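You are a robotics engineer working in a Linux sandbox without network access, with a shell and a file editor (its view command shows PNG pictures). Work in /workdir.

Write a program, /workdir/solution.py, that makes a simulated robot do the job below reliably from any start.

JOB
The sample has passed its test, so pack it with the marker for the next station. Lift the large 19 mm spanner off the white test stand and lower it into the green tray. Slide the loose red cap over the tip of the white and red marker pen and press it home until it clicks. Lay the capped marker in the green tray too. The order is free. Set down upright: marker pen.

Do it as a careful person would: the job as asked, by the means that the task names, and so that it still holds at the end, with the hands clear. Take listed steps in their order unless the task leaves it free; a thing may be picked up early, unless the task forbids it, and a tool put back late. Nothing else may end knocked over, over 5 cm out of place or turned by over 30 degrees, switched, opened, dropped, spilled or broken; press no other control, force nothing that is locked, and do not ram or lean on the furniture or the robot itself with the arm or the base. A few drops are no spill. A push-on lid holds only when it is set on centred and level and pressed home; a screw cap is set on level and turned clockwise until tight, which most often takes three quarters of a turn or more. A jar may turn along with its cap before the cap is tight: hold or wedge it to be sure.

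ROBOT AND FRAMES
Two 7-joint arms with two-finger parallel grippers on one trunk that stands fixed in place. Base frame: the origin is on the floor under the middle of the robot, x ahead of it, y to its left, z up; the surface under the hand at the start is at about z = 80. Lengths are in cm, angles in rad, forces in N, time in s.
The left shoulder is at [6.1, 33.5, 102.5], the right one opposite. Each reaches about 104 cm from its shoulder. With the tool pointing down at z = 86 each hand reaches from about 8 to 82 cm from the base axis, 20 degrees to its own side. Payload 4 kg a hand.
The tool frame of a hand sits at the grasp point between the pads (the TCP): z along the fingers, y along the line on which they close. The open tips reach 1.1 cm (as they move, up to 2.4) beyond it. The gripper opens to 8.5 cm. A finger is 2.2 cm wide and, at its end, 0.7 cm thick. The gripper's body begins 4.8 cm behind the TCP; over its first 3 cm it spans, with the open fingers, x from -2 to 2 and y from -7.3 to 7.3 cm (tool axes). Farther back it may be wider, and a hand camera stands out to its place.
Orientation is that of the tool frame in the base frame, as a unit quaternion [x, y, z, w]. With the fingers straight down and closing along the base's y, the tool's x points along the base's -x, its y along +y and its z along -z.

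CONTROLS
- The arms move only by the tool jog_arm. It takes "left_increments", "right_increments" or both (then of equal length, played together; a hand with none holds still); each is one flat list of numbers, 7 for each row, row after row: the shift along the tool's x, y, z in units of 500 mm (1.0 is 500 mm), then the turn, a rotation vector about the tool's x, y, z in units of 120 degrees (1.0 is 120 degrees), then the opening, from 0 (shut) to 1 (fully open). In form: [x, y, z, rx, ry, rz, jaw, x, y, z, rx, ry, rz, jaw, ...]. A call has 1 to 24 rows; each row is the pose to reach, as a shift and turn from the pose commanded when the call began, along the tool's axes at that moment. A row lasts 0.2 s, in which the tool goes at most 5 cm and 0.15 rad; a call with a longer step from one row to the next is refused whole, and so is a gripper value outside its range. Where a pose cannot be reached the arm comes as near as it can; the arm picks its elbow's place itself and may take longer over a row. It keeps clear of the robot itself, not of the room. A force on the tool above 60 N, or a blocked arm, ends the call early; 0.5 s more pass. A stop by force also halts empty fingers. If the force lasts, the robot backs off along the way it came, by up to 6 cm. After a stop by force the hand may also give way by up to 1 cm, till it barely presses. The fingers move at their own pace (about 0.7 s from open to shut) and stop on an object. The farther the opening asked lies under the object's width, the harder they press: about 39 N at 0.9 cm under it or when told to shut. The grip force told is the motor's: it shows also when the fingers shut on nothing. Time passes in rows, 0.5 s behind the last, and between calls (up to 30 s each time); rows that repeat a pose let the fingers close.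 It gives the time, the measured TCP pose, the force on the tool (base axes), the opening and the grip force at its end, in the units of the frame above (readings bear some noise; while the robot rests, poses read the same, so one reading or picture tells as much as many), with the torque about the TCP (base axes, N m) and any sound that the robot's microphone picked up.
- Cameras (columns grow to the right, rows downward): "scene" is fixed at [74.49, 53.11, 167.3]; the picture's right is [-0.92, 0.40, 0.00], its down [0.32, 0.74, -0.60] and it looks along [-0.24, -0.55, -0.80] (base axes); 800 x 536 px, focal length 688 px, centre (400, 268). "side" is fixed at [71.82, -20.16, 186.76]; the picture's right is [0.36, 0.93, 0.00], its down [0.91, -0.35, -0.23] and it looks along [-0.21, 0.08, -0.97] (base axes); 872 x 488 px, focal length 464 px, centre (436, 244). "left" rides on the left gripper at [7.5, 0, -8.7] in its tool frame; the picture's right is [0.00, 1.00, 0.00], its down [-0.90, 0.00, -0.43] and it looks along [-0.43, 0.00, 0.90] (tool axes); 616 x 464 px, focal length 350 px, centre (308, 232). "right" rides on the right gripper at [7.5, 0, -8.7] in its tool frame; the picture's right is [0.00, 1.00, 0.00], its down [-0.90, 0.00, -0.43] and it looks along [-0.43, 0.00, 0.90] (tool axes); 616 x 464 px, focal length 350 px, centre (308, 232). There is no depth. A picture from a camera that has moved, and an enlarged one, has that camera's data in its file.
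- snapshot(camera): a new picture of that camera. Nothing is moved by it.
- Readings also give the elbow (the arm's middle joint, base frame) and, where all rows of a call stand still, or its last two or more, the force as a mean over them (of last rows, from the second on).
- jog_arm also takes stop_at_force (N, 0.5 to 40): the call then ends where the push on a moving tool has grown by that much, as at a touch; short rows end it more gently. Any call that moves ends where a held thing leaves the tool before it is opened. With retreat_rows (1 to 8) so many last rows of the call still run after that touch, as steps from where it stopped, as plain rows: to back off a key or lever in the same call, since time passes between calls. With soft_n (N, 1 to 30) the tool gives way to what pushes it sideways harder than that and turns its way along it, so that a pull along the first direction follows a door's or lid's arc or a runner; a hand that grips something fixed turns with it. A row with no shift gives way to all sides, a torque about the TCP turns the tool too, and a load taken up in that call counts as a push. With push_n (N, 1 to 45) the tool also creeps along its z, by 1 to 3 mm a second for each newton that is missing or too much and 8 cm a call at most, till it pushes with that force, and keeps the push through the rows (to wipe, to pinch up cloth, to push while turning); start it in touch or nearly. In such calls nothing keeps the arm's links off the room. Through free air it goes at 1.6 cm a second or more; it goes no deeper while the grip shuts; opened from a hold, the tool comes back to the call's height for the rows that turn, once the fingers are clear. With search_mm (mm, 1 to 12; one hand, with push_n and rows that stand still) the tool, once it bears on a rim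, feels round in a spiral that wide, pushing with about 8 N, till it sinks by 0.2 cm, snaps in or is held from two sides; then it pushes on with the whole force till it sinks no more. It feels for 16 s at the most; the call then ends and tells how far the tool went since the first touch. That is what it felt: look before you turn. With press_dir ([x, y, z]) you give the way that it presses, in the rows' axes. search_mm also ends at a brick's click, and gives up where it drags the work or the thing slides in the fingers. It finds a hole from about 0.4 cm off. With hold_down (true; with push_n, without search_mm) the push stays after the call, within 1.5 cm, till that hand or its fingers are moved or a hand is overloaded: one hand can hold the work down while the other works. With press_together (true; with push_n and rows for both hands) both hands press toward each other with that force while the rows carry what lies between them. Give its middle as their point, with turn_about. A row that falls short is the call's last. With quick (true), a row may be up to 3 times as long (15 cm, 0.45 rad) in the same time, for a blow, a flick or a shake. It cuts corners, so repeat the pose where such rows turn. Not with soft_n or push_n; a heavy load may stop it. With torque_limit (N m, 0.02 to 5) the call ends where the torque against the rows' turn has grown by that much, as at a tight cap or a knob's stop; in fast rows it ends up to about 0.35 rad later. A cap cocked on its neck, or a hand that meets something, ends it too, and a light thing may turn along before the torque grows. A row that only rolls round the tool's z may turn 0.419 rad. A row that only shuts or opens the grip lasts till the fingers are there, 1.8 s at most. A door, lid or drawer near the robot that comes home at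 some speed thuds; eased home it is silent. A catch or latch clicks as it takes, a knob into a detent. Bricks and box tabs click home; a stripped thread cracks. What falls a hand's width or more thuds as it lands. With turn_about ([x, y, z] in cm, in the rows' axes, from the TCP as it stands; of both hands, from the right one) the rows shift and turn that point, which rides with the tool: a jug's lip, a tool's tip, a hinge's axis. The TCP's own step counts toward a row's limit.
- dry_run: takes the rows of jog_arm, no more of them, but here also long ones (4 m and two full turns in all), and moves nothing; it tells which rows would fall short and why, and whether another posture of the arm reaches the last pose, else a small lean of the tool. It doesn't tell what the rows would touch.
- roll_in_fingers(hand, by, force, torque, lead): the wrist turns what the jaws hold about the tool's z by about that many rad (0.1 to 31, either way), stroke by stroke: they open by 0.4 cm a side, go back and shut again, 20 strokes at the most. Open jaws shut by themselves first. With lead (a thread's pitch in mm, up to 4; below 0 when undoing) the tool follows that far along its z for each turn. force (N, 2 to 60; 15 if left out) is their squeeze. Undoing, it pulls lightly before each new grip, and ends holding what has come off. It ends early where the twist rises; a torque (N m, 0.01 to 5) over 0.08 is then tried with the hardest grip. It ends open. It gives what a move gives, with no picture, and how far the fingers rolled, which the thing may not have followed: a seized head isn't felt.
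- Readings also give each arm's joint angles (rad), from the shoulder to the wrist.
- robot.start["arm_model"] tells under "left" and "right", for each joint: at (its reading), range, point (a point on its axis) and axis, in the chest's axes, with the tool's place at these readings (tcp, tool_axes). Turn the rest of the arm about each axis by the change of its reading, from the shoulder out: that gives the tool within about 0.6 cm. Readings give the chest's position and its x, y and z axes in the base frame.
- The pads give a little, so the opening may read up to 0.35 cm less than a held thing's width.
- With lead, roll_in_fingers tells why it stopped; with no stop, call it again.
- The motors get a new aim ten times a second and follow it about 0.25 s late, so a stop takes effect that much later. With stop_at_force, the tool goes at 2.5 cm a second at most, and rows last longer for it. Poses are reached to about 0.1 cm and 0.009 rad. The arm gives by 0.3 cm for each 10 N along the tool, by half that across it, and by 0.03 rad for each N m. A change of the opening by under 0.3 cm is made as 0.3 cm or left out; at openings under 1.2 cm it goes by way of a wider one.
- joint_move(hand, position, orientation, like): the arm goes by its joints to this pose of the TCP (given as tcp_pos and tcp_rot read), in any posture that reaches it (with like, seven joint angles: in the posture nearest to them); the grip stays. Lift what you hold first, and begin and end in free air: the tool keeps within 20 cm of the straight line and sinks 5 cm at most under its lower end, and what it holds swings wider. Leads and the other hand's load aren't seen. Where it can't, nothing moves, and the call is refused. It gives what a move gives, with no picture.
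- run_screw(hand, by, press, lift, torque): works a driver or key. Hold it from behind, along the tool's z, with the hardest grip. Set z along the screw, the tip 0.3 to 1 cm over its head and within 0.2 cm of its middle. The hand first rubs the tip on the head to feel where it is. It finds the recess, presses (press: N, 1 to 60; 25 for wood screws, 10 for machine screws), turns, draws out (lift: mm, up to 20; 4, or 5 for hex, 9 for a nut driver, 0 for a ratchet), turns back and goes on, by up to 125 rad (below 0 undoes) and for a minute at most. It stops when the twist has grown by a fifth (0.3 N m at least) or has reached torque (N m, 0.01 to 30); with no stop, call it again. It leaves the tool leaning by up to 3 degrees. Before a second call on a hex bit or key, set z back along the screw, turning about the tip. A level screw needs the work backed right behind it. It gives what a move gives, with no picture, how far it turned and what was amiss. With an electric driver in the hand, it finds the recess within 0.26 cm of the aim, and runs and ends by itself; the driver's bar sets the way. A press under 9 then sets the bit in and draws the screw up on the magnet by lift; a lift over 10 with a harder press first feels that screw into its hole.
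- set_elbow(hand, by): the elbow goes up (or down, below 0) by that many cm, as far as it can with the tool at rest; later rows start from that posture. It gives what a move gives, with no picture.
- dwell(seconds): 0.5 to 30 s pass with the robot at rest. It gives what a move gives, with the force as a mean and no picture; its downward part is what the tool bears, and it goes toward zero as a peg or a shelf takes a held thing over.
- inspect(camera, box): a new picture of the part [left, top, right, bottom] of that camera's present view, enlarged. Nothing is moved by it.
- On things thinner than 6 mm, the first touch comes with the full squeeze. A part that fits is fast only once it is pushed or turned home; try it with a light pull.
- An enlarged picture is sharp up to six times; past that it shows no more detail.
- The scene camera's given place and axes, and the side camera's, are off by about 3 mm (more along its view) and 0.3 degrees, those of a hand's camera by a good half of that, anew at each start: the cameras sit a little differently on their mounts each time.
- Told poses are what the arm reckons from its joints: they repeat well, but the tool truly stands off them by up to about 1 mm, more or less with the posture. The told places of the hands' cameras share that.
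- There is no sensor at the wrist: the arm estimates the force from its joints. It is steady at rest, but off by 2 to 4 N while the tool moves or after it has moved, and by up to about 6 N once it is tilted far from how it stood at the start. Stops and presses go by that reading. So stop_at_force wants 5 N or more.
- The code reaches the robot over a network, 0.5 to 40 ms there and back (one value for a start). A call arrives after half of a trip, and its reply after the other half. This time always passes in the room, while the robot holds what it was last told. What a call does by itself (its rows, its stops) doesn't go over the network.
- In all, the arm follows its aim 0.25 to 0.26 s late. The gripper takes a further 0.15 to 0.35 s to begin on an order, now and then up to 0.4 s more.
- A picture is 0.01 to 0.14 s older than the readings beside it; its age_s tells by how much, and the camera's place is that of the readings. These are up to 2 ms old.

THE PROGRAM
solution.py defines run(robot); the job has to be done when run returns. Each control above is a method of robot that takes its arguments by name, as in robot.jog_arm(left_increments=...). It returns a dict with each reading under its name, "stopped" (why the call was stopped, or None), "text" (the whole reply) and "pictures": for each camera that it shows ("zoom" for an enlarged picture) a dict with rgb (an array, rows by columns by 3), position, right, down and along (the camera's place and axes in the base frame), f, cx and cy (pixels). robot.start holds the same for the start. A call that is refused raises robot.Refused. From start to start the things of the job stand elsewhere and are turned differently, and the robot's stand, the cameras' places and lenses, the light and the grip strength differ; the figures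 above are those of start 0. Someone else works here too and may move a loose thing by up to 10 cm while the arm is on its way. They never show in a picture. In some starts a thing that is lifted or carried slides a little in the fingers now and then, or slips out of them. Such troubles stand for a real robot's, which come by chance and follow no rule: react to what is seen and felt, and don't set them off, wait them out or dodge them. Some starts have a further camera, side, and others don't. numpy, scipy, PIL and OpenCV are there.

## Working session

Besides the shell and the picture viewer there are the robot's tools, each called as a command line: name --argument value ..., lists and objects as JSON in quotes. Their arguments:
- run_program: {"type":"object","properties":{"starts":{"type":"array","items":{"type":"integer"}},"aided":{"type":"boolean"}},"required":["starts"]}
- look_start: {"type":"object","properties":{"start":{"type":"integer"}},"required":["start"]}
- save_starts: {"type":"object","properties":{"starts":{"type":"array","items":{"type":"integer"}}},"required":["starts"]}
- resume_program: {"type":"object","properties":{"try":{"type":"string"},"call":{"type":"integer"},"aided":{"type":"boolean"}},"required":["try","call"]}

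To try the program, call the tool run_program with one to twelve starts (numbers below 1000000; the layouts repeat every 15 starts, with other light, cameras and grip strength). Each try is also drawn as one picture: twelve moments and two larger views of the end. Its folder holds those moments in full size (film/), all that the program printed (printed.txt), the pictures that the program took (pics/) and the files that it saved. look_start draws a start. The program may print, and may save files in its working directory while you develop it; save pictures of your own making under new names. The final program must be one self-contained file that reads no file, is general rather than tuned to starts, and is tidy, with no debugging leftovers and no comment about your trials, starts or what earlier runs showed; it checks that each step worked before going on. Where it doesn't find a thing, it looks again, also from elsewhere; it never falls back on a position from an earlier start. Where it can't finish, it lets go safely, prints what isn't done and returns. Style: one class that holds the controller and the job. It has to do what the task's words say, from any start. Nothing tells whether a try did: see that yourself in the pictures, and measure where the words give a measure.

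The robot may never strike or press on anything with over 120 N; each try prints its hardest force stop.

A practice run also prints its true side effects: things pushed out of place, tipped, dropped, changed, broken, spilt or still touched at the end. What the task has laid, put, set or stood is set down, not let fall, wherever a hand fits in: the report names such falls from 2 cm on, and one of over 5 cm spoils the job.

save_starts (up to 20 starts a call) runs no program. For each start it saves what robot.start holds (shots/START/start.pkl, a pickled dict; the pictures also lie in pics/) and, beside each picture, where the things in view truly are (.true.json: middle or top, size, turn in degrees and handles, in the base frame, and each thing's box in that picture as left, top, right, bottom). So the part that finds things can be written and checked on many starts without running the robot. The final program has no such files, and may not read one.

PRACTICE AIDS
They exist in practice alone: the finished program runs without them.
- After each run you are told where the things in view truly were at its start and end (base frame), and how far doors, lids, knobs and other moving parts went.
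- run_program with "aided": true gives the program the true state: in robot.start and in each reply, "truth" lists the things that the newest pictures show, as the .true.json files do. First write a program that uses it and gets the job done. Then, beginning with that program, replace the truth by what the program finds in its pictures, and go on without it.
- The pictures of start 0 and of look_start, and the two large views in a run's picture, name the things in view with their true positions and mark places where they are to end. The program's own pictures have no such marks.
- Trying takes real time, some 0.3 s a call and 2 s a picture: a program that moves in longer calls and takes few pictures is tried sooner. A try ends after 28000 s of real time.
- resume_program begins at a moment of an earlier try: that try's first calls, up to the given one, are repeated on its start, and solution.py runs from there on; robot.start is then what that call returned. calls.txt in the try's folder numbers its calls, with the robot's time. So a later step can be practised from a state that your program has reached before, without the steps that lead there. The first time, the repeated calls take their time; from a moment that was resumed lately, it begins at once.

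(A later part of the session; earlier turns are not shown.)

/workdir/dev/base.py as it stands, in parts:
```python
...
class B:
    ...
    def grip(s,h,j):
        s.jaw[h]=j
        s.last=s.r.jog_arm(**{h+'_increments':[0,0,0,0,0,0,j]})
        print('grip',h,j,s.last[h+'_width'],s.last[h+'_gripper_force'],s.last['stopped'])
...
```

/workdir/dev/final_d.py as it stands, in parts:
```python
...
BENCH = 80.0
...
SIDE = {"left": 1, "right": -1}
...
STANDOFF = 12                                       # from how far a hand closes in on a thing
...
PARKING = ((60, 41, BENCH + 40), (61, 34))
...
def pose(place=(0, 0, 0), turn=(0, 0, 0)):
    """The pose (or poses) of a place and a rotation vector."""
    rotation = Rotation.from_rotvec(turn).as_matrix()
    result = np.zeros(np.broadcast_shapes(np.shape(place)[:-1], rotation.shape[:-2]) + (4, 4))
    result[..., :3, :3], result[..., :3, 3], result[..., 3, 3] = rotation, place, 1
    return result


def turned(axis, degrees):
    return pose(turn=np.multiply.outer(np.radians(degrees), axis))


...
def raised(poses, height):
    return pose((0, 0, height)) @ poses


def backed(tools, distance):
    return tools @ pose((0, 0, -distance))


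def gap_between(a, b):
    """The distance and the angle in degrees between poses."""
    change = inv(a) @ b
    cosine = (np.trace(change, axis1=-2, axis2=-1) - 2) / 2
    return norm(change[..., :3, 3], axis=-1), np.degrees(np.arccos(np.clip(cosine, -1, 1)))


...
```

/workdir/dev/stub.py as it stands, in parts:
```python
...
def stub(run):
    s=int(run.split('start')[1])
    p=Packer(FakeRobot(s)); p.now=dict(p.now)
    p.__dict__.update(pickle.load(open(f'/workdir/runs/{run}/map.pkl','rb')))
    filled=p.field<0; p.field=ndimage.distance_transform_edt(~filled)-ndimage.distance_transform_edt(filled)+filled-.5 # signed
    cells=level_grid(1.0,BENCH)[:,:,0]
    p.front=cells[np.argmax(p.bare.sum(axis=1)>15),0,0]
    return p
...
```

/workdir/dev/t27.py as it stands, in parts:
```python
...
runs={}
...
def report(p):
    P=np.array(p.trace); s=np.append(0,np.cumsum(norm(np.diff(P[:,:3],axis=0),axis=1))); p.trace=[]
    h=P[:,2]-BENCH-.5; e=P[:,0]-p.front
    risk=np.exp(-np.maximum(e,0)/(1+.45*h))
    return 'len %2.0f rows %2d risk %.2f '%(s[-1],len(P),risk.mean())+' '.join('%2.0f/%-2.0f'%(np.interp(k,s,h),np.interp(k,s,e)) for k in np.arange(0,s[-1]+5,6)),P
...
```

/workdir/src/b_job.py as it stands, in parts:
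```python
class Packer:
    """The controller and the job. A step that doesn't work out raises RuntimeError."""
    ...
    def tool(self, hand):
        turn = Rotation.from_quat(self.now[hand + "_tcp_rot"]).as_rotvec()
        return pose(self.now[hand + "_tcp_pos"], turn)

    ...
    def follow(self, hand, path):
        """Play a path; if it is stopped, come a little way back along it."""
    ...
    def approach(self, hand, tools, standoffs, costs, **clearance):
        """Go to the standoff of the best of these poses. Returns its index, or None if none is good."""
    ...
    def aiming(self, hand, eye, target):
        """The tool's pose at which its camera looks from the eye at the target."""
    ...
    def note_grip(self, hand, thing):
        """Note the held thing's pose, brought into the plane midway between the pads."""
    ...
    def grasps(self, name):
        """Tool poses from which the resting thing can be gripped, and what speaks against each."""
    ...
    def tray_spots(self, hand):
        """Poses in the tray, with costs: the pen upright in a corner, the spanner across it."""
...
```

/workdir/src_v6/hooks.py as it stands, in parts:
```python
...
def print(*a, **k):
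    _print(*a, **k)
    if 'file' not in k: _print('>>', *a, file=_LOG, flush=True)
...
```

```bash
cd /workdir/dev; cat > t29.py <<'E'
# carry from a crosswise spanner at the edge (as after a slip), old and new source
import sys
from t27 import *
if len(sys.argv)>1:
    exec(open('/workdir/dev/src_v6/b_job.py').read(),sys.modules['stub'].__dict__); sys.modules['stub'].Packer.follow=follow
for lay,(x,y,h) in ((1,(59.5,13,-48)),(1,(61,5,0)),(7,(50,10,-40)),(13,(58,5,-130))):
    p=stub(runs[lay]); p.trace=[]
    for n in ('cap','marker'): p.rests.pop(n,None)
    for hh in SIDE: follow(p,hh,[p.aiming(hh,np.multiply(PARKING[0],(1,SIDE[hh],1)),np.multiply((*PARKING[1],BENCH),(1,SIDE[hh],1)))])
    p.held['left']='pen'; sp,c=p.tray_spots('left'); p.held['left']=None; p.rests['pen']=sp[c.argmin()]
    p.rests['spanner']=pose((x,y,80.5))@turned(Z,h)
    t,c=p.grasps('spanner'); i=p.approach('left',t,backed(t,STANDOFF),c,opening=3.,target='spanner'); follow(p,'left',[t[i]])
    p.held['left']='spanner'; p.opening['left']=0; p.now['left_width']=1.6; p.note_grip('left',p.rests.pop('spanner')); follow(p,'left',[raised(t[i],2.5)])
    spots,costs=p.tray_spots('left'); tools=spots@inv(p.grip['left']); costs=costs+(gap_between(p.tool('left'),tools)[1]/55)**2
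    i=p.approach('left',tools,raised(tools,8.5),costs+1+tools[:,2,2])
    r,P=report(p); print(lay,r,'| nearest end',np.round((P[:,3]-p.front)[::4]).astype(int))
E
ls src_v6; echo old; python3 t29.py old; echo new; python3 t29.py
```

```text
old
new
1 len 38 rows 29 risk 0.08  3/8   6/10 10/11 11/13 12/14 12/16 10/17  9/18 | nearest end [-1  2  6  5  5  4  4  6]
1 len 45 rows 29 risk 0.07  2/10  6/11  9/12 11/13 12/15 13/16 11/17 10/18  9/18 | nearest end [-3 -2  1  4  6  8  6  6]
7 len 35 rows 26 risk 0.08  2/9   6/9  10/10 12/12 13/14 11/18  9/21 | nearest end [-1  1  3  4  4  6  9]
13 len 35 rows 26 risk 0.08  2/7   6/9  10/10 12/13 13/16 11/18  9/20 | nearest end [-2  2  6  8  8  8  9]ls: cannot access 'src_v6': No such file or directory
Traceback (most recent call last):
  File "/workdir/dev/t29.py", line 5, in <module>
    exec(open('/workdir/dev/src_v6/b_job.py').read(),sys.modules['stub'].__dict__); sys.modules['stub'].Packer.follow=follow
         ~~~~^^^^^^^^^^^^^^^^^^^^^^^^^^^^^^^^
FileNotFoundError: [Errno 2] No such file or directory: '/workdir/dev/src_v6/b_job.py'
```

```bash
cd /workdir/dev; ls -d ../src_v* ; sed -i 's#/workdir/dev/src_v6#/workdir/src_v6#' t29.py; python3 t29.py old; cd ..; awk 'length>115' src/b_job.py; dev/build.sh dev; tail -3 solution.py
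```

```text
../src_v1
../src_v2
../src_v3
../src_v4
../src_v5
../src_v6
1 len 46 rows 27 risk 0.16  3/8   9/8  11/8  11/7  11/8  11/10 11/13 11/16  9/18 | nearest end [-1 -1 -3 -4 -3  0  5]
1 len 54 rows 31 risk 0.31  2/10  6/8   9/5  11/2  12/3  13/4  13/6  12/10 10/14  9/18 | nearest end [-3 -4 -7 -7 -5 -2  1  5]
7 len 41 rows 25 risk 0.11  2/9   8/9  10/9  10/9  10/12 10/15 10/19  9/21 | nearest end [-1 -1 -2 -2  0  5  9]
13 len 42 rows 29 risk 0.15  2/7   8/7  10/7  10/7  10/10 10/12 10/17  9/20 | nearest end [-2 -2  0  4  5  6  7  9]
1542 solution.py
    try: Packer(spy).work()
    except Exception: print(_tb.format_exc()[-1200:])
    print('calls', spy.n, 'pictures', spy.pics, 'time', spy.t)
```

run_program --starts '[406,403,400,408,50]' --aided true

```text
start 406: the program ran to its end; ended at 370 s after 269 calls; force stops 0; side effects: none; picture: runs/049_start406/film.png
truly, at the start (base frame, cm): spanner middle [83.2, -17.9, 85.6], turned -82.0 degrees; pass tray top [69.2, 46.3, 80.4], turned -10.0 degrees; marker pen middle [66.9, 3.1, 80.9], turned -90.0 degrees; marker cap middle [60.9, -7.0, 82.2], turned -90.0 degrees; bottle cap middle [70.2, -23.0, 88.8], turned -123.0 degrees; bottle cap middle [69.7, -28.0, 88.8], turned -98.0 degrees; stop key middle [78.7, 15.0, 87.9], slid to -0.0 (shut 0.0, open 0.2); pass tray middle [69.2, 46.3, 83.0], turned -10.0 degrees; save key middle [78.4, 15.0, 85.7], slid to -0.0 (shut 0.0, open 0.2); list key middle [78.5, 11.3, 87.9], slid to -0.0 (shut 0.0, open 0.2); nickel electrolyte bottle middle [70.2, -23.0, 84.7], turned -123.0 degrees; start key middle [78.3, 13.1, 85.7], slid to -0.0 (shut 0.0, open 0.2); left tilt foot middle [78.4, 25.5, 81.9], turned to -0.0 degrees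 (shut 0.0, open 95.0); mode key middle [78.3, 11.3, 85.7], slid to -0.0 (shut 0.0, open 0.2); chrome electrolyte bottle middle [69.7, -28.0, 84.7], turned -98.0 degrees; end point knob middle [77.5, 8.2, 86.3], turned to 0.0 degrees (shut -60.0, open 60.0)
truly, at the end (base frame, cm): spanner middle [68.2, 46.2, 80.9], turned 22.0 degrees; pass tray top [69.2, 46.3, 80.4], turned -10.0 degrees; marker pen middle [60.1, 54.5, 86.3], turned -35.0 degrees; marker cap middle [60.0, 54.4, 91.4], turned -12.0 degrees; bottle cap middle [69.7, -28.0, 88.8], turned -98.0 degrees; waste beaker middle [68.5, -39.6, 83.1], turned -140.0 degrees; bottle cap middle [70.2, -23.0, 88.8], turned -123.0 degrees; water beaker middle [69.0, -33.3, 83.1], turned -138.0 degrees; chrome electrolyte bottle middle [69.7, -28.0, 84.7], turned -98.0 degrees; pass tray middle [69.2, 46.3, 83.0], turned -10.0 degrees; anvil middle [62.8, -70.0, 112.9], slid to -0.0 (shut -3.0, open 3.5); handwheel middle [62.4, -70.0, 100.9], turned to -0.0 degrees (shut -1350.0, open 1560.0); nickel electrolyte bottle middle [70.2, -23.0, 84.7], turned -123.0 degrees; test cell middle [86.3, -20.4, 97.1], slid to -0.2 (shut -0.2, open 0.4); left tilt foot middle [78.4, 25.5, 81.9], turned to -0.0 degrees (shut 0.0, open 95.0); rubber pad middle [82.5, -18.8, 84.5], turned -90.0 degrees
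truly, parts that move: stop key slides from 0 (shut) to 2 (open) mm: -0 at the start, -0 to -0 on the way, -0 at the end; save key slides from 0 (shut) to 2 (open) mm: -0 at the start, -0 to -0 on the way, -0 at the end; list key slides from 0 (shut) to 2 (open) mm: -0 at the start, -0 to -0 on the way, -0 at the end; start key slides from 0 (shut) to 2 (open) mm: -0 at the start, -0 to -0 on the way, -0 at the end; left tilt foot turns from 0 (shut) to 95 (open) degrees: -0 at the start, -0 to -0 on the way, -0 at the end; mode key slides from 0 (shut) to 2 (open) mm: -0 at the start, -0 to -0 on the way, -0 at the end; end point knob turns from -60 (shut) to 60 (open) degrees: 0 at the start, 0 to 0 on the way, 0 at the end; balance knob turns from -120 (shut) to 120 (open) degrees: 0 at the start, 0 to 0 on the way, 0 at the end
Setback: the cap slipped out of the left hand.
Setback: the spanner slipped out of the left hand.
Setback: the spanner slipped out of the left hand.
Setback: the spanner slipped out of the left hand.
Done.
calls 269 pictures 53 time 370.4

start 403: the program ran to its end; ended at 686 s after 521 calls; force stops 0; side effects: marker/cap tipped; marker/cap is still touched; picture: runs/049_start403/film.png
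truly, at the start (base frame, cm): spanner middle [83.2, -27.9, 85.6], turned -82.0 degrees; pass tray top [71.0, 32.5, 80.4], turned 160.0 degrees; marker pen middle [66.9, -6.9, 80.9], turned -90.0 degrees; marker cap middle [60.9, -17.0, 82.2], turned -90.0 degrees; bottle cap middle [70.2, -33.0, 88.8], turned -123.0 degrees; bottle cap middle [69.7, -38.0, 88.8], turned -98.0 degrees; nickel electrolyte bottle middle [70.2, -33.0, 84.7], turned -123.0 degrees; chrome electrolyte bottle middle [69.7, -38.0, 84.7], turned -98.0 degrees; water beaker middle [69.0, -43.4, 83.1], turned -138.0 degrees; balance knob middle [77.4, -8.3, 86.5], turned to 0.0 degrees (shut -120.0, open 120.0); waste beaker middle [68.5, -49.6, 83.1], turned -140.0 degrees; test cell middle [86.3, -30.4, 97.1], slid to -0.2 (shut -0.2, open 0.4); rubber pad middle [82.5, -28.8, 84.5], turned -90.0 degrees; right tilt foot middle [77.7, -9.3, 81.9], turned to -0.0 degrees (shut 0.0, open 95.0); end point knob middle [77.5, -1.9, 86.3], turned to 0.0 degrees (shut -60.0, open 60.0); list key middle [78.5, 1.3, 87.9], slid to -0.0 (shut 0.0, open 0.2)
truly, at the end (base frame, cm): spanner middle [57.8, -14.3, 80.5], turned -75.0 degrees; pass tray top [71.1, 32.5, 80.4], turned 160.0 degrees; marker pen middle [60.0, -0.7, 80.9], turned -120.0 degrees; marker cap middle [61.3, 18.3, 84.1], turned 98.0 degrees; bottle cap middle [70.2, -33.0, 88.8], turned -123.0 degrees; nickel electrolyte bottle middle [70.2, -33.0, 84.7], turned -123.0 degrees; pass tray middle [71.1, 32.5, 83.0], turned 160.0 degrees; bottle cap middle [69.7, -38.0, 88.8], turned -98.0 degrees; chrome electrolyte bottle middle [69.7, -38.0, 84.7], turned -98.0 degrees; balance knob middle [77.4, -8.3, 86.5], turned to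 0.0 degrees (shut -120.0, open 120.0); water beaker middle [69.0, -43.4, 83.1], turned -138.0 degrees; rubber pad middle [82.5, -28.8, 84.5], turned -90.0 degrees; end point knob middle [77.5, -1.9, 86.3], turned to 0.0 degrees (shut -60.0, open 60.0); crocodile clip middle [84.9, -14.6, 84.2], turned -158.0 degrees; clip lever middle [85.9, -15.3, 84.2], turned to -0.0 degrees (shut 0.0, open 26.0); test cell middle [86.3, -30.4, 97.1], slid to -0.2 (shut -0.2, open 0.4)
truly, parts that move: balance knob turns from -120 (shut) to 120 (open) degrees: 0 at the start, 0 to 0 on the way, 0 at the end; test cell slides from -2 (shut) to 4 (open) mm: -2 at the start, -2 to -2 on the way, -2 at the end; right tilt foot turns from 0 (shut) to 95 (open) degrees: -0 at the start, -0 to -0 on the way, -0 at the end; end point knob turns from -60 (shut) to 60 (open) degrees: 0 at the start, 0 to 0 on the way, 0 at the end; list key slides from 0 (shut) to 2 (open) mm: -0 at the start, -0 to -0 on the way, -0 at the end; stop key slides from 0 (shut) to 2 (open) mm: -0 at the start, -0 to -0 on the way, -0 at the end; save key slides from 0 (shut) to 2 (open) mm: -0 at the start, -0 to -0 on the way, -0 at the end; start key slides from 0 (shut) to 2 (open) mm: -0 at the start, -0 to -0 on the way, -0 at the end
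Setback: the cap doesn't click home.
Setback: the cap slipped out of the left hand.
Setback: the cap slipped out of the left hand.
Setback: the cap slipped out of the left hand.
Setback: the marker slipped out of the right hand.
Setback: the cap slipped out of the left hand.
Setback: the spanner slipped out of the right hand.
Setback: the spanner slipped out of the left hand.
Setback: the spanner slipped out of the left hand.
.py", line 1452, in work
    self.attempt(step)
    ~~~~~~~~~~~~^^^^^^
  File "solution.py", line 1426, in attempt
    step(*arguments)
    ~~~~^^^^^^^^^^^^
  File "solution.py", line 1388, in pack_pen
    self.fetch("right", "marker")
    ~~~~~~~~~~^^^^^^^^^^^^^^^^^^^
  File "solution.py", line 1235, in fetch
    if self.held[hand] == name or self.held[mate] != name and self.pick(hand, name):
                                                              ~~~~~~~~~^^^^^^^^^^^^
  File "solution.py", line 1507, in wrapped
    result = plain(self, *a, **k)
  File "solution.py", line 1082, in pick
    index = self.approach(hand, tools, backed(tools, STANDOFF), costs, opening=3.0, target=name)
  File "solution.py", line 724, in approach
    path = self.route(hand, standoffs[index], [tools[index]])
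  File "solution.py", line 672, in route
    if "short" not in self.robot.dry_run(**self.rows(hand, [*path[picks], *onward]))["text"]:
                      ~~~~~~~~~~~~~~~~~~^^^^^^^^^^^^^^^^^^^^^^^^^^^^^^^^^^^^^^^^^^^^
  File "solution.py", line 1489, in call
    if s.n > 520: raise SystemError('too many calls')
                  ^^^^^^^^^^^^^^^^^^^^^^^^^^^^^^^^^^^
SystemError: too many calls

calls 521 pictures 118 time 685.2

start 400: the program ran to its end; ended at 209 s after 135 calls; force stops 0; side effects: none; picture: runs/049_start400/film.png
truly, at the start (base frame, cm): spanner middle [73.2, -27.9, 85.6], turned -82.0 degrees; pass tray top [52.2, 16.6, 80.4], turned 76.0 degrees; marker pen middle [56.9, -6.9, 80.9], turned -90.0 degrees; bottle cap middle [60.2, -33.0, 88.8], turned -123.0 degrees; bottle cap middle [59.7, -38.0, 88.8], turned -98.0 degrees; pass tray middle [52.2, 16.6, 83.0], turned 76.0 degrees; nickel electrolyte bottle middle [60.2, -33.0, 84.7], turned -123.0 degrees; chrome electrolyte bottle middle [59.7, -38.0, 84.7], turned -98.0 degrees; marker cap middle [50.9, -17.0, 82.2], turned -90.0 degrees; stop key middle [68.7, 5.0, 87.9], slid to -0.0 (shut 0.0, open 0.2); water beaker middle [59.0, -43.4, 83.1], turned -138.0 degrees; save key middle [68.4, 5.0, 85.7], slid to -0.0 (shut 0.0, open 0.2); list key middle [68.5, 1.3, 87.9], slid to -0.0 (shut 0.0, open 0.2); test cell middle [76.3, -30.4, 97.1], slid to -0.2 (shut -0.2, open 0.4); start key middle [68.3, 3.1, 85.7], slid to -0.0 (shut 0.0, open 0.2); mode key middle [68.3, 1.3, 85.7], slid to -0.0 (shut 0.0, open 0.2)
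truly, at the end (base frame, cm): spanner middle [52.1, 16.8, 80.9], turned -136.0 degrees; pass tray top [52.2, 16.6, 80.4], turned 76.0 degrees; marker pen middle [48.2, 27.6, 86.3], turned 4.0 degrees; bottle cap middle [59.7, -38.0, 88.8], turned -98.0 degrees; bottle cap middle [60.2, -33.0, 88.8], turned -123.0 degrees; marker cap middle [48.1, 27.6, 91.4], turned -85.0 degrees; test cell middle [76.3, -30.4, 97.1], slid to -0.2 (shut -0.2, open 0.4); chrome electrolyte bottle middle [59.7, -38.0, 84.7], turned -98.0 degrees; nickel electrolyte bottle middle [60.2, -33.0, 84.7], turned -123.0 degrees; water beaker middle [59.0, -43.4, 83.1], turned -138.0 degrees; test head middle [82.0, -28.7, 101.9], slid to 9.0 (shut 0.0, open 10.0); waste beaker middle [58.5, -49.6, 83.1], turned -140.0 degrees; rubber pad middle [72.5, -28.8, 84.5], turned -90.0 degrees; pipette plunger middle [71.0, 55.8, 81.5], slid to -0.0 (shut 0.0, open 1.5); pass tray middle [52.2, 16.6, 83.0], turned 76.0 degrees; test stand middle [79.1, -24.7, 94.4], turned -90.0 degrees
truly, parts that move: stop key slides from 0 (shut) to 2 (open) mm: -0 at the start, -0 to -0 on the way, -0 at the end; save key slides from 0 (shut) to 2 (open) mm: -0 at the start, -0 to -0 on the way, -0 at the end; list key slides from 0 (shut) to 2 (open) mm: -0 at the start, -0 to -0 on the way, -0 at the end; test cell slides from -2 (shut) to 4 (open) mm: -2 at the start, -2 to -2 on the way, -2 at the end; start key slides from 0 (shut) to 2 (open) mm: -0 at the start, -0 to -0 on the way, -0 at the end; mode key slides from 0 (shut) to 2 (open) mm: -0 at the start, -0 to -0 on the way, -0 at the end; end point knob turns from -60 (shut) to 60 (open) degrees: 0 at the start, 0 to 0 on the way, 0 at the end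; left tilt foot turns from 0 (shut) to 95 (open) degrees: -0 at the start, -0 to -0 on the way, -0 at the end
Done.
calls 135 pictures 31 time 209.3

start 408: the program ran to its end; ended at 671 s after 521 calls; force stops 0; side effects: marker/cap tipped; marker is still touched; marker/cap is still touched; picture: runs/049_start408/film.png
truly, at the start (base frame, cm): spanner middle [78.2, -17.9, 85.6], turned -82.0 degrees; pass tray top [55.9, 38.4, 80.4], turned -71.0 degrees; marker pen middle [61.9, 3.1, 80.9], turned -90.0 degrees; anvil middle [57.8, -70.0, 112.9], slid to -0.0 (shut -3.0, open 3.5); handwheel middle [57.4, -70.0, 100.9], turned to -0.0 degrees (shut -1350.0, open 1560.0); pass tray middle [55.9, 38.4, 83.0], turned -71.0 degrees; stop key middle [73.7, 15.0, 87.9], slid to -0.0 (shut 0.0, open 0.2); list key middle [73.5, 11.3, 87.9], slid to -0.0 (shut 0.0, open 0.2); save key middle [73.4, 15.0, 85.7], slid to -0.0 (shut 0.0, open 0.2); start key middle [73.3, 13.1, 85.7], slid to -0.0 (shut 0.0, open 0.2); mode key middle [73.3, 11.3, 85.7], slid to -0.0 (shut 0.0, open 0.2); end point knob middle [72.5, 8.1, 86.3], turned to 0.0 degrees (shut -60.0, open 60.0); marker cap middle [55.9, -7.0, 82.2], turned -90.0 degrees; left tilt foot middle [73.4, 25.5, 81.9], turned to -0.0 degrees (shut 0.0, open 95.0); load lever middle [61.6, -83.9, 94.2], turned to -0.0 degrees (shut 0.0, open 60.0); waste beaker middle [63.5, -39.6, 83.1], turned -140.0 degrees
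truly, at the end (base frame, cm): spanner middle [56.3, 38.9, 80.9], turned -103.0 degrees; pass tray top [55.9, 38.4, 80.4], turned -71.0 degrees; marker pen middle [52.2, -15.3, 84.5], turned -6.0 degrees; marker cap middle [57.3, 18.9, 84.2], turned -173.0 degrees; nickel electrolyte bottle middle [65.2, -23.0, 84.7], turned -123.0 degrees; bottle cap middle [65.2, -23.0, 88.8], turned -123.0 degrees; chrome electrolyte bottle middle [64.7, -28.0, 84.7], turned -98.0 degrees; bottle cap middle [64.7, -28.0, 88.8], turned -98.0 degrees; pass tray middle [55.9, 38.4, 83.0], turned -71.0 degrees; end point knob middle [72.5, 8.1, 86.3], turned to 0.0 degrees (shut -60.0, open 60.0); water beaker middle [64.0, -33.4, 83.1], turned -138.0 degrees; balance knob middle [72.4, 1.7, 86.5], turned to 0.0 degrees (shut -120.0, open 120.0); rubber pad middle [77.5, -18.8, 84.5], turned -90.0 degrees; right tilt foot middle [72.7, 0.7, 81.9], turned to -0.0 degrees (shut 0.0, open 95.0); waste beaker middle [63.5, -39.6, 83.1], turned -140.0 degrees; thickness meter middle [85.2, 12.8, 84.9], turned -92.0 degrees
truly, parts that move: anvil slides from -30 (shut) to 35 (open) mm: -0 at the start, -0 to -0 on the way, -0 at the end; handwheel turns from -1350 (shut) to 1560 (open) degrees: -0 at the start, -0 to -0 on the way, -0 at the end; stop key slides from 0 (shut) to 2 (open) mm: -0 at the start, -0 to -0 on the way, -0 at the end; list key slides from 0 (shut) to 2 (open) mm: -0 at the start, -0 to -0 on the way, -0 at the end; save key slides from 0 (shut) to 2 (open) mm: -0 at the start, -0 to -0 on the way, -0 at the end; start key slides from 0 (shut) to 2 (open) mm: -0 at the start, -0 to -0 on the way, -0 at the end; mode key slides from 0 (shut) to 2 (open) mm: -0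 at the start, -0 to -0 on the way, -0 at the end; end point knob turns from -60 (shut) to 60 (open) degrees: 0 at the start, 0 to 0 on the way, 0 at the end
Setback: the cap slipped out of the left hand.
Setback: the cap slipped out of the left hand.
Setback: the cap doesn't click home.
Setback: the cap slipped out of the left hand.
Setback: the cap doesn't click home.
Setback: the marker slipped out of the right hand.
Setback: the cap slipped out of the left hand.
Setback: the cap slipped out of the left hand.
Traceback (most recent call last):
  File "solution.py", line 1540, in run
    try: Packer(spy).work()
         ~~~~~~~~~~~~~~~~^^
  File "solution.py", line 1452, in work
    self.attempt(step)
    ~~~~~~~~~~~~^^^^^^
  File "solution.py", line 1426, in attempt
    step(*arguments)
    ~~~~^^^^^^^^^^^^
  File "solution.py", line 1391, in pack_pen
    self.cap_marker()
    ~~~~~~~~~~~~~~~^^
  File "solution.py", line 1507, in wrapped
    result = plain(self, *a, **k)
  File "solution.py", line 1347, in cap_marker
    self.go("right", self.failed[-1])
    ~~~~~~~^^^^^^^^^^^^^^^^^^^^^^^^^^
  File "solution.py", line 696, in go
    path = self.route(hand, goal)
  File "solution.py", line 672, in route
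    if "short" not in self.robot.dry_run(**self.rows(hand, [*path[picks], *onward]))["text"]:
                      ~~~~~~~~~~~~~~~~~~^^^^^^^^^^^^^^^^^^^^^^^^^^^^^^^^^^^^^^^^^^^^
  File "solution.py", line 1489, in call
    if s.n > 520: raise SystemError('too many calls')
                  ^^^^^^^^^^^^^^^^^^^^^^^^^^^^^^^^^^^
SystemError: too many calls

calls 521 pictures 137 time 670.8

start 50: the program ran to its end; ended at 213 s after 135 calls; force stops 0; side effects: none; picture: runs/049_start50/film.png
truly, at the start (base frame, cm): spanner middle [78.2, -22.9, 85.6], turned -82.0 degrees; pass tray top [60.7, 17.7, 80.4], turned 91.0 degrees; marker pen middle [61.9, -1.9, 80.9], turned -90.0 degrees; bottle cap middle [65.2, -28.0, 88.8], turned -123.0 degrees; bottle cap middle [64.7, -33.0, 88.8], turned -98.0 degrees; pass tray middle [60.7, 17.7, 83.0], turned 91.0 degrees; nickel electrolyte bottle middle [65.2, -28.0, 84.7], turned -123.0 degrees; chrome electrolyte bottle middle [64.7, -33.0, 84.7], turned -98.0 degrees; stop key middle [73.7, 10.0, 87.9], slid to -0.0 (shut 0.0, open 0.2); marker cap middle [55.9, -12.0, 82.2], turned -90.0 degrees; list key middle [73.5, 6.3, 87.9], slid to -0.0 (shut 0.0, open 0.2); water beaker middle [64.0, -38.4, 83.1], turned -138.0 degrees; save key middle [73.4, 10.0, 85.7], slid to -0.0 (shut 0.0, open 0.2); end point knob middle [72.5, 3.1, 86.3], turned to 0.0 degrees (shut -60.0, open 60.0); start key middle [73.3, 8.1, 85.7], slid to -0.0 (shut 0.0, open 0.2); mode key middle [73.3, 6.3, 85.7], slid to -0.0 (shut 0.0, open 0.2)
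truly, at the end (base frame, cm): spanner middle [60.9, 18.0, 80.9], turned -122.0 degrees; pass tray top [60.7, 17.7, 80.4], turned 91.0 degrees; marker pen middle [54.2, 27.0, 86.3], turned -23.0 degrees; marker cap middle [54.2, 27.1, 91.4], turned -164.0 degrees; bottle cap middle [64.7, -33.0, 88.8], turned -98.0 degrees; bottle cap middle [65.2, -28.0, 88.8], turned -123.0 degrees; chrome electrolyte bottle middle [64.7, -33.0, 84.7], turned -98.0 degrees; water beaker middle [64.0, -38.4, 83.1], turned -138.0 degrees; waste beaker middle [63.5, -44.6, 83.1], turned -140.0 degrees; nickel electrolyte bottle middle [65.2, -28.0, 84.7], turned -123.0 degrees; test cell middle [81.3, -25.4, 97.1], slid to -0.2 (shut -0.2, open 0.4); test head middle [87.0, -23.7, 101.9], slid to 9.0 (shut 0.0, open 10.0); pass tray middle [60.7, 17.7, 83.0], turned 91.0 degrees; rubber pad middle [77.5, -23.8, 84.5], turned -90.0 degrees; left tilt foot middle [73.4, 20.5, 81.9], turned to -0.0 degrees (shut 0.0, open 95.0); stop key middle [73.7, 10.0, 87.9], slid to -0.0 (shut 0.0, open 0.2)
truly, parts that move: stop key slides from 0 (shut) to 2 (open) mm: -0 at the start, -0 to -0 on the way, -0 at the end; list key slides from 0 (shut) to 2 (open) mm: -0 at the start, -0 to -0 on the way, -0 at the end; save key slides from 0 (shut) to 2 (open) mm: -0 at the start, -0 to -0 on the way, -0 at the end; end point knob turns from -60 (shut) to 60 (open) degrees: 0 at the start, 0 to 0 on the way, 0 at the end; start key slides from 0 (shut) to 2 (open) mm: -0 at the start, -0 to -0 on the way, -0 at the end; mode key slides from 0 (shut) to 2 (open) mm: -0 at the start, -0 to -0 on the way, -0 at the end; reset button slides from 0 (shut) to 2 (open) mm: -0 at the start, -0 to -0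 on the way, -0 at the end; balance knob turns from -120 (shut) to 120 (open) degrees: 0 at the start, 0 to 0 on the way, 0 at the end
Done.
calls 135 pictures 31 time 212.7
```

```bash
cd /workdir; cut -c1-215 runs/049_start408/log.txt | grep -v "search\b.*\(tray\|spanner\)" | sed -n 1,125p
```

```text
#14 20s search cap (56.07 -6.85 82.20 h0.0 e90.0) [0.58, 0.25, 0.25, 0.25] n6 true ([55.9, -7.0, 82.2], -90.0, 0, 11) cpu 0.7
#14 20s search marker (62.05 3.25 80.90 h-0.2 e0.0) [0.36, 0.19, 0.2, 0.16] n6 true ([61.9, 3.1, 80.9], -90.0, 90, 14) cpu 2.1
#16 20s survey pad [ 78.53595684 -18.5701667   85.15      ] cpu 12.3
#19 36s search cap (56.25 -6.88 82.20 h0.0 e90.0) [0.55] n1 true ([55.9, -7.0, 82.2], -90.0, 0, 19) cpu 0.1
#21 38s search cap (56.30 -6.87 82.20 h0.0 e90.0) [0.56] n1 true ([55.9, -7.0, 82.2], -90.0, 0, 21) cpu 0.1
#21 38s close_in left cap tool (56.45 -6.63 84.16 h60.0 e-15.0) z [-0.13 -0.22 -0.97] in thing [ 1.96  0.25 -0.14] crowd 0.00 cpu 0.2
   #23 jog left ['stop_at_force'] [56.41, -6.68, 84.1] F [1.4, -0.2, -1.7] w 4.03 
#25 44s seize left cap (56.30 -6.87 82.20 h0.0 e90.0) z [-0.13 -0.22 -0.97] F [0.3, 0.2, -0.7] w 1.95 cpu 0.0
#26 46s pick left cap True grip (0.18 0.00 2.01 h180.0 e-75.1) w 1.95 cpu 0.4
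   #28 jog left [] [56.78, -6.07, 91.99] F [0.6, 1.2, -1.9] w 0.0 stopped in row 4 (left hand): the held thing left the tool
>> Setback: the cap slipped out of the left hand.
#39 58s search cap (56.15 -6.98 82.20 h0.0 e90.0) [0.61, 0.21, 0.21, 0.21] n3 true ([56.2, -7.1, 82.2], -68.0, 0, 39) cpu 0.4
#44 68s search cap (56.57 -7.01 82.20 h0.0 e90.0) [0.55] n1 true ([56.2, -7.1, 82.2], -68.0, 0, 44) cpu 0.1
#46 70s search cap (56.60 -6.94 82.20 h0.0 e90.0) [0.57] n1 true ([56.2, -7.1, 82.2], -68.0, 0, 46) cpu 0.1
#46 70s close_in left cap tool (56.74 -6.70 84.16 h60.0 e-15.0) z [-0.13 -0.22 -0.97] in thing [ 1.96  0.25 -0.14] crowd 0.00 cpu 0.2
   #48 jog left ['stop_at_force'] [56.71, -6.8, 84.13] F [0.5, 0.5, -0.9] w 4.03 
#50 75s seize left cap (56.60 -6.94 82.20 h0.0 e90.0) z [-0.13 -0.23 -0.97] F [0.5, -1.2, -1.0] w 1.77 cpu 0.0
#51 77s pick left cap True grip (0.18 0.00 2.00 h180.0 e-74.9) w 1.77 cpu 1.3
   #55 dry right hand would fall short: (row 14: joint 1 at its end (1 is at the shoulder); short by 2.9 cm and 0.035 rad; another posture of
   #56 dry right hand would fall short: (row 13: joint 1 at its end (1 is at the shoulder); short by 2.7 cm and 0.017 rad; another posture of
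   #57 dry right hand would fall short: (row 13: joint 1 at its end (1 is at the shoulder); short by 2.9 cm and 0.035 rad; another posture of
   #58 dry right hand would fall short: (row 13: joint 1 at its end (1 is at the shoulder); short by 0.9 cm and 0.017 rad; another posture of
   #59 dry right hand would fall short: (row 14: joint 1 at its end (1 is at the shoulder); short by 2.0 cm and 0.017 rad; another posture of
   #60 dry right hand would fall short: (row 13: joint 1 at its end (1 is at the shoulder); short by 1.7 cm and 0.017 rad; another posture of
   #61 dry right hand would fall short: (row 13: joint 1 at its end (1 is at the shoulder); short by 2.1 cm and 0.017 rad; another posture of
   #62 dry right hand would fall short: (row 14: joint 1 at its end (1 is at the shoulder); short by 2.2 cm and 0.017 rad; another posture of
   #63 dry right hand would fall short: (row 14: joint 1 at its end (1 is at the shoulder); short by 1.8 cm and 0.017 rad; another posture of
   #64 dry right hand would fall short: (row 13: joint 1 at its end (1 is at the shoulder); short by 1.6 cm and 0.017 rad; another posture of
   #65 dry right hand would fall short: (row 13: joint 1 at its end (1 is at the shoulder); short by 1.8 cm and 0.017 rad; another posture of
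   #66 dry right hand would fall short: (row 15: joint 1 at its end (1 is at the shoulder); short by 2.5 cm and 0.017 rad; another posture of
   #67 dry right hand would fall short: (row 14: joint 1 at its end (1 is at the shoulder); short by 1.2 cm and 0.017 rad; another posture of
   #68 dry right hand would fall short: (row 13: joint 1 at its end (1 is at the shoulder); short by 1.0 cm and 0.0 rad; another posture of t
   #69 dry right hand would fall short: (row 13: joint 1 at its end (1 is at the shoulder); short by 1.2 cm and 0.017 rad; another posture of
   #70 dry right hand would fall short: (row 14: joint 1 at its end (1 is at the shoulder); short by 0.8 cm and 0.0 rad; another posture of t
   #71 dry right hand would fall short: (row 12: joint 1 at its end (1 is at the shoulder); short by 0.8 cm and 0.017 rad; another posture of
   #72 dry right hand would fall short: (row 12: joint 1 at its end (1 is at the shoulder); short by 1.0 cm and 0.017 rad; another posture of
   #73 dry right hand would fall short: (row 13: joint 1 at its end (1 is at the shoulder); short by 2.8 cm and 0.035 rad; another posture of
   #74 dry right hand would fall short: (row 13: joint 1 at its end (1 is at the shoulder); short by 2.5 cm and 0.035 rad; another posture of
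   #75 dry right hand would fall short: (row 14: joint 1 at its end (1 is at the shoulder); short by 1.2 cm and 0.017 rad; another posture of
   #76 dry right hand would fall short: (row 13: joint 1 at its end (1 is at the shoulder); short by 1.1 cm and 0.017 rad; another posture of
   #77 dry right hand would fall short: (row 13: joint 1 at its end (1 is at the shoulder); short by 1.3 cm and 0.017 rad; another posture of
   #78 dry right hand would fall short: (row 14: joint 1 at its end (1 is at the shoulder); short by 1.3 cm and 0.017 rad; another posture of
#84 95s search marker (61.96 3.15 80.90 h-0.2 e0.0) [0.36] n1 true ([61.9, 3.1, 80.9], -90.0, 90, 84) cpu 0.1
#86 97s search marker (61.96 3.15 80.90 h-0.1 e0.0) [0.31] n1 true ([61.9, 3.1, 80.9], -90.0, 90, 86) cpu 0.1
#86 97s close_in right marker tool (61.32 3.15 82.53 h-0.1 e5.0) z [ 0.09 -0.   -1.  ] in thing [-0.64  0.    1.63] crowd 0.00 cpu 0.3
   #88 jog right ['stop_at_force'] [61.28, 3.16, 82.55] F [0.0, 1.6, 0.1] w 4.03 
#90 102s seize right marker (61.96 3.15 80.90 h-0.1 e0.0) z [ 0.08  0.01 -1.  ] F [1.8, 1.9, -0.8] w 1.77 cpu 0.0
#91 104s pick right marker True grip (0.50 0.00 1.70 h0.0 e4.6) w 1.77 cpu 1.3
#91 104s meeting (57.00 -2.82 85.97 h90.0 e20.0) right z [ 0.26  0.4  -0.88] left z [-0.25 -0.88 -0.39] cpu 1.5
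#94 110s look_in_hand right True grip (-2.33 0.00 2.14 h-0.0 e-7.4) at (57.16 -5.11 84.39 h93.7 e31.6) [] true ([57.1, -5.2, 84.3], -12.0, 58, 94) cpu 0.3
#99 116s sight_joint True [1.071e+01 2.100e-01 1.000e-02] tilt [-0.8 -0.7] L (-0.11 0.00 1.62 h180.0 e-75.8) R (-2.32 0.00 2.25 h-0.0 e-8.3) [] cpu 0.8
#102 118s sight_joint True [ 9.61 -0.01 -0.  ] tilt [-1.  -0.1] L (-0.09 0.00 1.60 h-180.0 e-76.9) R (-2.53 0.00 2.31 h0.0 e-8.2) [] cpu 0.7
   #104 jog left ['stop_at_force'] [57.33, 0.69, 88.16] F [2.4, 0.3, -2.7] w 1.77 stopped in row 16 (left hand): touch
   #105 jog left ['push_n', 'press_dir'] [57.57, -0.31, 87.57] F [-1.1, 13.9, 9.5] w 1.77 
#107 127s look_in_hand right True grip (-2.44 0.00 2.30 h0.0 e-6.1) at (57.27 -5.57 83.99 h92.7 e29.9) [] true ([57.2, -5.6, 84.1], -12.0, 59, 107) cpu 0.4
#110 129s sight_joint True [10.21 -0.1  -0.34] tilt [ 0.5 -1.8] L (-0.08 0.00 1.65 h180.0 e-76.4) R (-2.44 0.00 2.28 h0.0 e-7.8) [] cpu 0.7
#113 130s sight_joint True [ 9.52 -0.01  0.01] tilt [-1.6 -0.3] L (-0.05 0.00 1.58 h180.0 e-78.0) R (-2.54 0.00 2.30 h-0.0 e-7.8) [] cpu 0.7
   #115 jog left ['stop_at_force'] [57.4, 0.19, 87.73] F [1.5, 0.0, -2.5] w 1.77 stopped in row 16 (left hand): touch
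   #116 jog left ['push_n', 'press_dir'] [57.74, -0.89, 87.22] F [-0.9, 15.3, 10.8] w 1.77 
#118 139s look_in_hand right True grip (-2.39 0.00 2.18 h-0.0 e-4.6) at (57.33 -6.09 83.82 h91.7 e28.1) [] true ([57.3, -6.2, 83.8], -11.0, 61, 118) cpu 0.3
#121 141s sight_joint True [10.27 -0.05 -0.27] tilt [ 1.4 -1.7] L (-0.09 0.00 1.59 h-180.0 e-76.4) R (-2.40 0.00 2.21 h-0.0 e-6.2) [] cpu 0.7
#124 142s sight_joint True [ 9.52 -0.11  0.02] tilt [-3.7  0.4] L (0.05 0.00 1.67 h-180.0 e-80.4) R (-2.54 0.00 2.34 h-0.0 e-6.3) [] cpu 0.6
#127 144s sight_joint True [ 9.75 -0.01 -0.03] tilt [-0.7 -0.3] L (0.07 0.00 1.64 h-180.0 e-81.1) R (-2.82 0.00 2.23 h-0.0 e-6.4) [] cpu 0.7
   #129 jog left ['stop_at_force'] [57.38, -0.2, 87.21] F [2.5, 0.3, -1.3] w 1.77 stopped in row 15 (left hand): touch
   #130 jog left ['push_n', 'press_dir'] [57.8, -1.66, 86.61] F [-1.5, 19.5, 13.2] w 1.77 
#132 152s look_in_hand right True grip (-2.37 0.00 2.04 h0.0 e-2.9) at (57.34 -6.50 83.74 h90.9 e26.0) [] true ([57.3, -6.6, 83.7], -10.0, 63, 132) cpu 0.3
#135 154s sight_joint True [10.52  0.09 -0.09] tilt [ 4.3 -1.6] L (-0.14 0.00 1.47 h180.0 e-76.6) R (-2.37 0.00 2.13 h-0.0 e-4.2) [] cpu 0.7
#138 156s sight_joint True [ 9.49  0.14 -0.06] tilt [-0.3  0.1] L (-0.11 0.00 1.49 h180.0 e-77.3) R (-2.54 0.00 2.16 h0.0 e-4.2) [] cpu 0.8
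#141 157s sight_joint True [ 9.51 -0.07  0.05] tilt [0.4 0.1] L (-0.13 0.00 1.47 h180.0 e-76.6) R (-2.58 0.00 2.16 h0.0 e-4.2) [] cpu 0.8
   #143 jog left ['stop_at_force'] [57.62, -0.5, 86.81] F [2.6, 0.5, -1.9] w 1.77 stopped in row 16 (left hand): touch
   #144 jog left ['push_n', 'press_dir'] [58.2, -2.23, 86.16] F [-2.8, 23.4, 13.7] w 1.77 
#146 167s look_in_hand right True grip (-2.34 0.00 1.89 h0.0 e-1.2) at (57.32 -6.89 83.68 h90.0 e24.0) [] true ([57.3, -7.0, 83.6], -10.0, 65, 146) cpu 0.4
   #148 jog left [] [58.4, 5.2, 91.05] F [1.4, -0.1, -1.6] w 0.0 stopped in row 10 (left hand): the held thing left the tool
>> Setback: the cap slipped out of the left hand.
#159 180s search cap (67.86 1.62 80.90 h-139.0 e0.0) [0.62, 0.62, 0.62, 0.62] n3 true ([67.8, 1.6, 80.8], -49.0, 90, 156) cpu 0.4
#162 182s search cap (67.85 1.54 80.90 h-139.1 e0.0) [0.57] n1 true ([67.8, 1.6, 80.8], -49.0, 90, 156) cpu 0.1
   hollow 0.68 [-22. -13.  26.]
#162 182s find_mouth (67.85 1.54 80.90 h-139.1 e0.0) true ([67.8, 1.6, 80.8], -49.0, 90, 156) cpu 0.2
#165 187s search cap (68.09 1.77 80.90 h-138.8 e0.0) [0.55] n1 true ([67.8, 1.6, 80.8], -49.0, 90, 165) cpu 0.1
#167 189s search cap (68.08 1.76 80.90 h-139.1 e0.0) [0.56] n1 true ([67.8, 1.6, 80.8], -49.0, 90, 167) cpu 0.1
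#167 189s close_in left cap tool (66.99 0.82 82.69 h40.9 e25.0) z [ 0.32  0.28 -0.91] in thing [1.44 0.   1.79] crowd 0.00 cpu 0.2
   #169 jog left ['stop_at_force'] [67.06, 0.84, 82.78] F [-0.7, -0.2, 0.2] w 4.03 
#171 194s seize left cap (68.08 1.76 80.90 h-139.1 e0.0) z [ 0.32  0.29 -0.9 ] F [0.3, -0.7, -1.0] w 1.92 cpu 0.0
#172 196s pick left cap True grip (0.57 0.00 2.26 h-180.0 e-25.3) w 1.92 cpu 1.6
#172 196s meeting (58.41 -2.44 85.97 h120.0 e20.0) right z [ 0.5   0.55 -0.67] left z [-0.46 -0.48 -0.75] cpu 1.3
#179 214s look_in_hand right True grip (-2.38 0.00 1.98 h0.0 e-3.9) at (58.47 -2.42 85.94 h121.9 e21.5) [] true ([58.5, -2.5, 85.9], 4.0, 68, 179) cpu 0.3
#184 220s sight_joint True [10.69  0.07 -0.19] tilt [-0.3 -1. ] L (0.23 0.00 2.10 h-180.0 e-25.7) R (-2.38 0.00 2.08 h-0.0 e-5.0) [] cpu 0.7
#187 222s sight_joint True [ 9.57  0.01 -0.  ] tilt [-0.6 -0.2] L (0.25 0.00 2.11 h180.0 e-26.1) R (-2.56 0.00 2.10 h0.0 e-5.0) [] cpu 0.7
   #189 jog left ['stop_at_force'] [56.41, 3.07, 89.54] F [0.4, 0.4, -0.4] w 1.92 stopped in row 15 (left hand): touch
   #190 jog left ['push_n', 'press_dir'] [57.26, 1.86, 89.06] F [-7.4, 12.0, 5.6] w 1.92 
#192 231s look_in_hand right True grip (-2.40 0.00 2.02 h-0.0 e-3.8) at (58.69 -2.74 85.81 h121.4 e21.1) [] true ([58.6, -2.8, 85.8], 4.0, 68, 192) cpu 0.3
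#195 233s sight_joint True [10.36  0.02 -0.15] tilt [ 0.6 -1.8] L (0.21 0.00 2.09 h-180.0 e-25.6) R (-2.39 0.00 2.10 h-0.0 e-5.1) [] cpu 0.7
#198 234s sight_joint True [ 9.62 -0.01 -0.06] tilt [-0.7  0. ] L (0.21 0.00 2.06 h180.0 e-26.3) R (-2.59 0.00 2.16 h0.0 e-5.2) [] cpu 0.8
   #200 jog left ['stop_at_force'] [56.68, 2.75, 89.38] F [1.2, 1.3, -2.1] w 1.92 stopped in row 15 (left hand): touch
   #201 jog left ['search_mm', 'push_n', 'press_dir'] [57.94, 1.03, 88.72] F [1.4, 1.5, -1.4] w 1.87 the left tool went since the first touch: [1.04, -1.42, -0.52] | stopped in row 10 (left hand): it sank and bears 
#203 251s look_in_hand right True grip (-2.39 0.00 2.08 h-0.0 e-3.5) at (59.40 -4.59 84.91 h118.9 e20.0) [] true ([59.3, -4.7, 84.9], 4.0, 69, 203) cpu 0.4
#206 252s sight_joint True [10.22  0.24 -0.3 ] tilt [ 3.1 -1.8] L (0.14 0.00 2.22 h-180.0 e-23.2) R (-2.40 0.00 2.13 h0.0 e-5.1) [] cpu 0.7
#209 254s sight_joint True [ 9.66 -0.03  0.08] tilt [-1.2  0.2] L (0.18 0.00 2.20 h-180.0 e-24.4) R (-2.64 0.00 2.21 h-0.0 e-5.1) [] cpu 0.7
   #211 jog left ['stop_at_force'] [57.88, 0.88, 88.44] F [1.2, 0.6, -0.3] w 1.79 stopped in row 16 (left hand): touch
   #212 jog left ['search_mm', 'push_n', 'press_dir'] [58.89, -0.62, 87.87] F [-0.4, 1.3, -0.4] w 1.79 the left tool went since the first touch: [0.79, -1.24, -0.49] | stopped in row 10 (left hand): it sank and bear
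#214 265s look_in_hand right True grip (-2.40 0.00 2.08 h-0.0 e-3.2) at (60.21 -6.62 84.08 h115.6 e19.2) [] true ([60.1, -6.7, 84.1], 2.0, 70, 214) cpu 0.5
#217 266s sight_joint True [10.39  0.08 -0.32] tilt [ 1.6 -1.2] L (0.16 0.00 2.22 h180.0 e-22.6) R (-2.38 0.00 2.12 h0.0 e-4.9) [] cpu 0.9
#220 268s sight_joint True [ 9.49 -0.05  0.07] tilt [-1.5 -0.2] L (0.17 0.00 2.21 h180.0 e-24.2) R (-2.55 0.00 2.15 h-0.0 e-5.0) [] cpu 0.8
   #222 jog left ['stop_at_force'] [58.92, -0.89, 87.57] F [0.0, 0.5, -1.3] w 1.79 stopped in row 15 (left hand): touch
   #223 jog left ['push_n', 'press_dir'] [59.6, -2.26, 87.12] F [-7.2, 13.2, 5.5] w 1.79 left hand out of reach, approached as far as the arm can: row 6 (row 6: joint 4 at its end (1 is at the shoulder); short by 0.
#225 276s look_in_hand right True grip (-2.43 0.00 2.04 h-0.0 e-3.5) at (60.34 -7.03 83.98 h115.3 e19.2) [] true ([60.3, -7.1, 84.0], 2.0, 70, 225) cpu 0.3
   #232 jog left ['stop_at_force'] [57.43, 3.92, 84.33] F [1.9, -0.4, -1.6] w 1.77 
   #233 jog left ['stop_at_force'] [57.5, 3.94, 82.84] F [0.3, 0.0, -1.4] w 1.77 stopped in row 14 (left hand): touch
   #234 jog left ['stop_at_force'] [57.47, 3.97, 82.84] F [0.1, -0.2, -1.1] w 1.77 stopped in row 4 (left hand): touch
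#237 292s put left tray=False True tray(56.09 38.47 80.00 h109.3 e0.0) spanner(78.42 -17.78 85.65 h-81.8 e0.0) cap(58.00 3.00 80.90 h120.0 e0.0) cpu 0.8
>> Setback: the cap doesn't click home.
#242 297s search cap (58.25 2.80 80.90 h120.4 e0.0) [0.57] n1 true ([58.0, 2.9, 80.8], -150.0, 90, 242) cpu 0.1
   hollow -0.04 [-17.  10.  20.]
#242 297s find_mouth (58.25 2.80 80.90 h120.4 e0.0) true ([58.0, 2.9, 80.8], -150.0, 90, 242) cpu 0.2
#245 300s search cap (58.20 2.92 80.90 h120.8 e0.0) [0.55] n1 true ([58.0, 2.9, 80.8], -150.0, 90, 245) cpu 0.1
#247 302s search cap (58.18 2.89 80.90 h120.6 e0.0) [0.56] n1 true ([58.0, 2.9, 80.8], -150.0, 90, 247) cpu 0.1
#247 302s close_in left cap tool (57.25 4.47 82.65 h-59.4 e35.0) z [ 0.29 -0.49 -0.82] in thing [ 1.83 -0.    1.75] crowd 0.00 cpu 0.2
   #249 jog left ['stop_at_force'] [57.26, 4.47, 82.64] F [0.9, -0.4, -1.4] w 4.0 
#251 308s seize left cap (58.18 2.89 80.90 h120.6 e0.0) z [ 0.29 -0.49 -0.82] F [1.0, -0.3, -1.1] w 1.92 cpu 0.0
#252 309s pick left cap True grip (0.49 0.00 2.49 h-180.0 e-35.0) w 1.92 cpu 0.7
#252 309s meeting (55.59 -2.44 85.97 h60.0 e20.0) right z [-0.31  0.46 -0.83] left z [ 0.42 -0.7  -0.58] cpu 2.0
   #254 jog left [] [57.09, 10.19, 85.77] F [0.2, 0.2, -2.1] w 0.0 stopped in row 5 (left hand): the held thing left the tool
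>> Setback: the cap slipped out of the left hand.
#264 325s search cap (58.12 4.04 80.90 h126.7 e0.0) [0.63, 0.63, 0.63, 0.63] n3 true ([57.8, 4.0, 80.8], -143.0, 90, 264) cpu 0.4
#267 329s search cap (58.11 3.95 80.90 h126.7 e0.0) [0.57] n1 true ([57.8, 4.0, 80.8], -143.0, 90, 267) cpu 0.1
```

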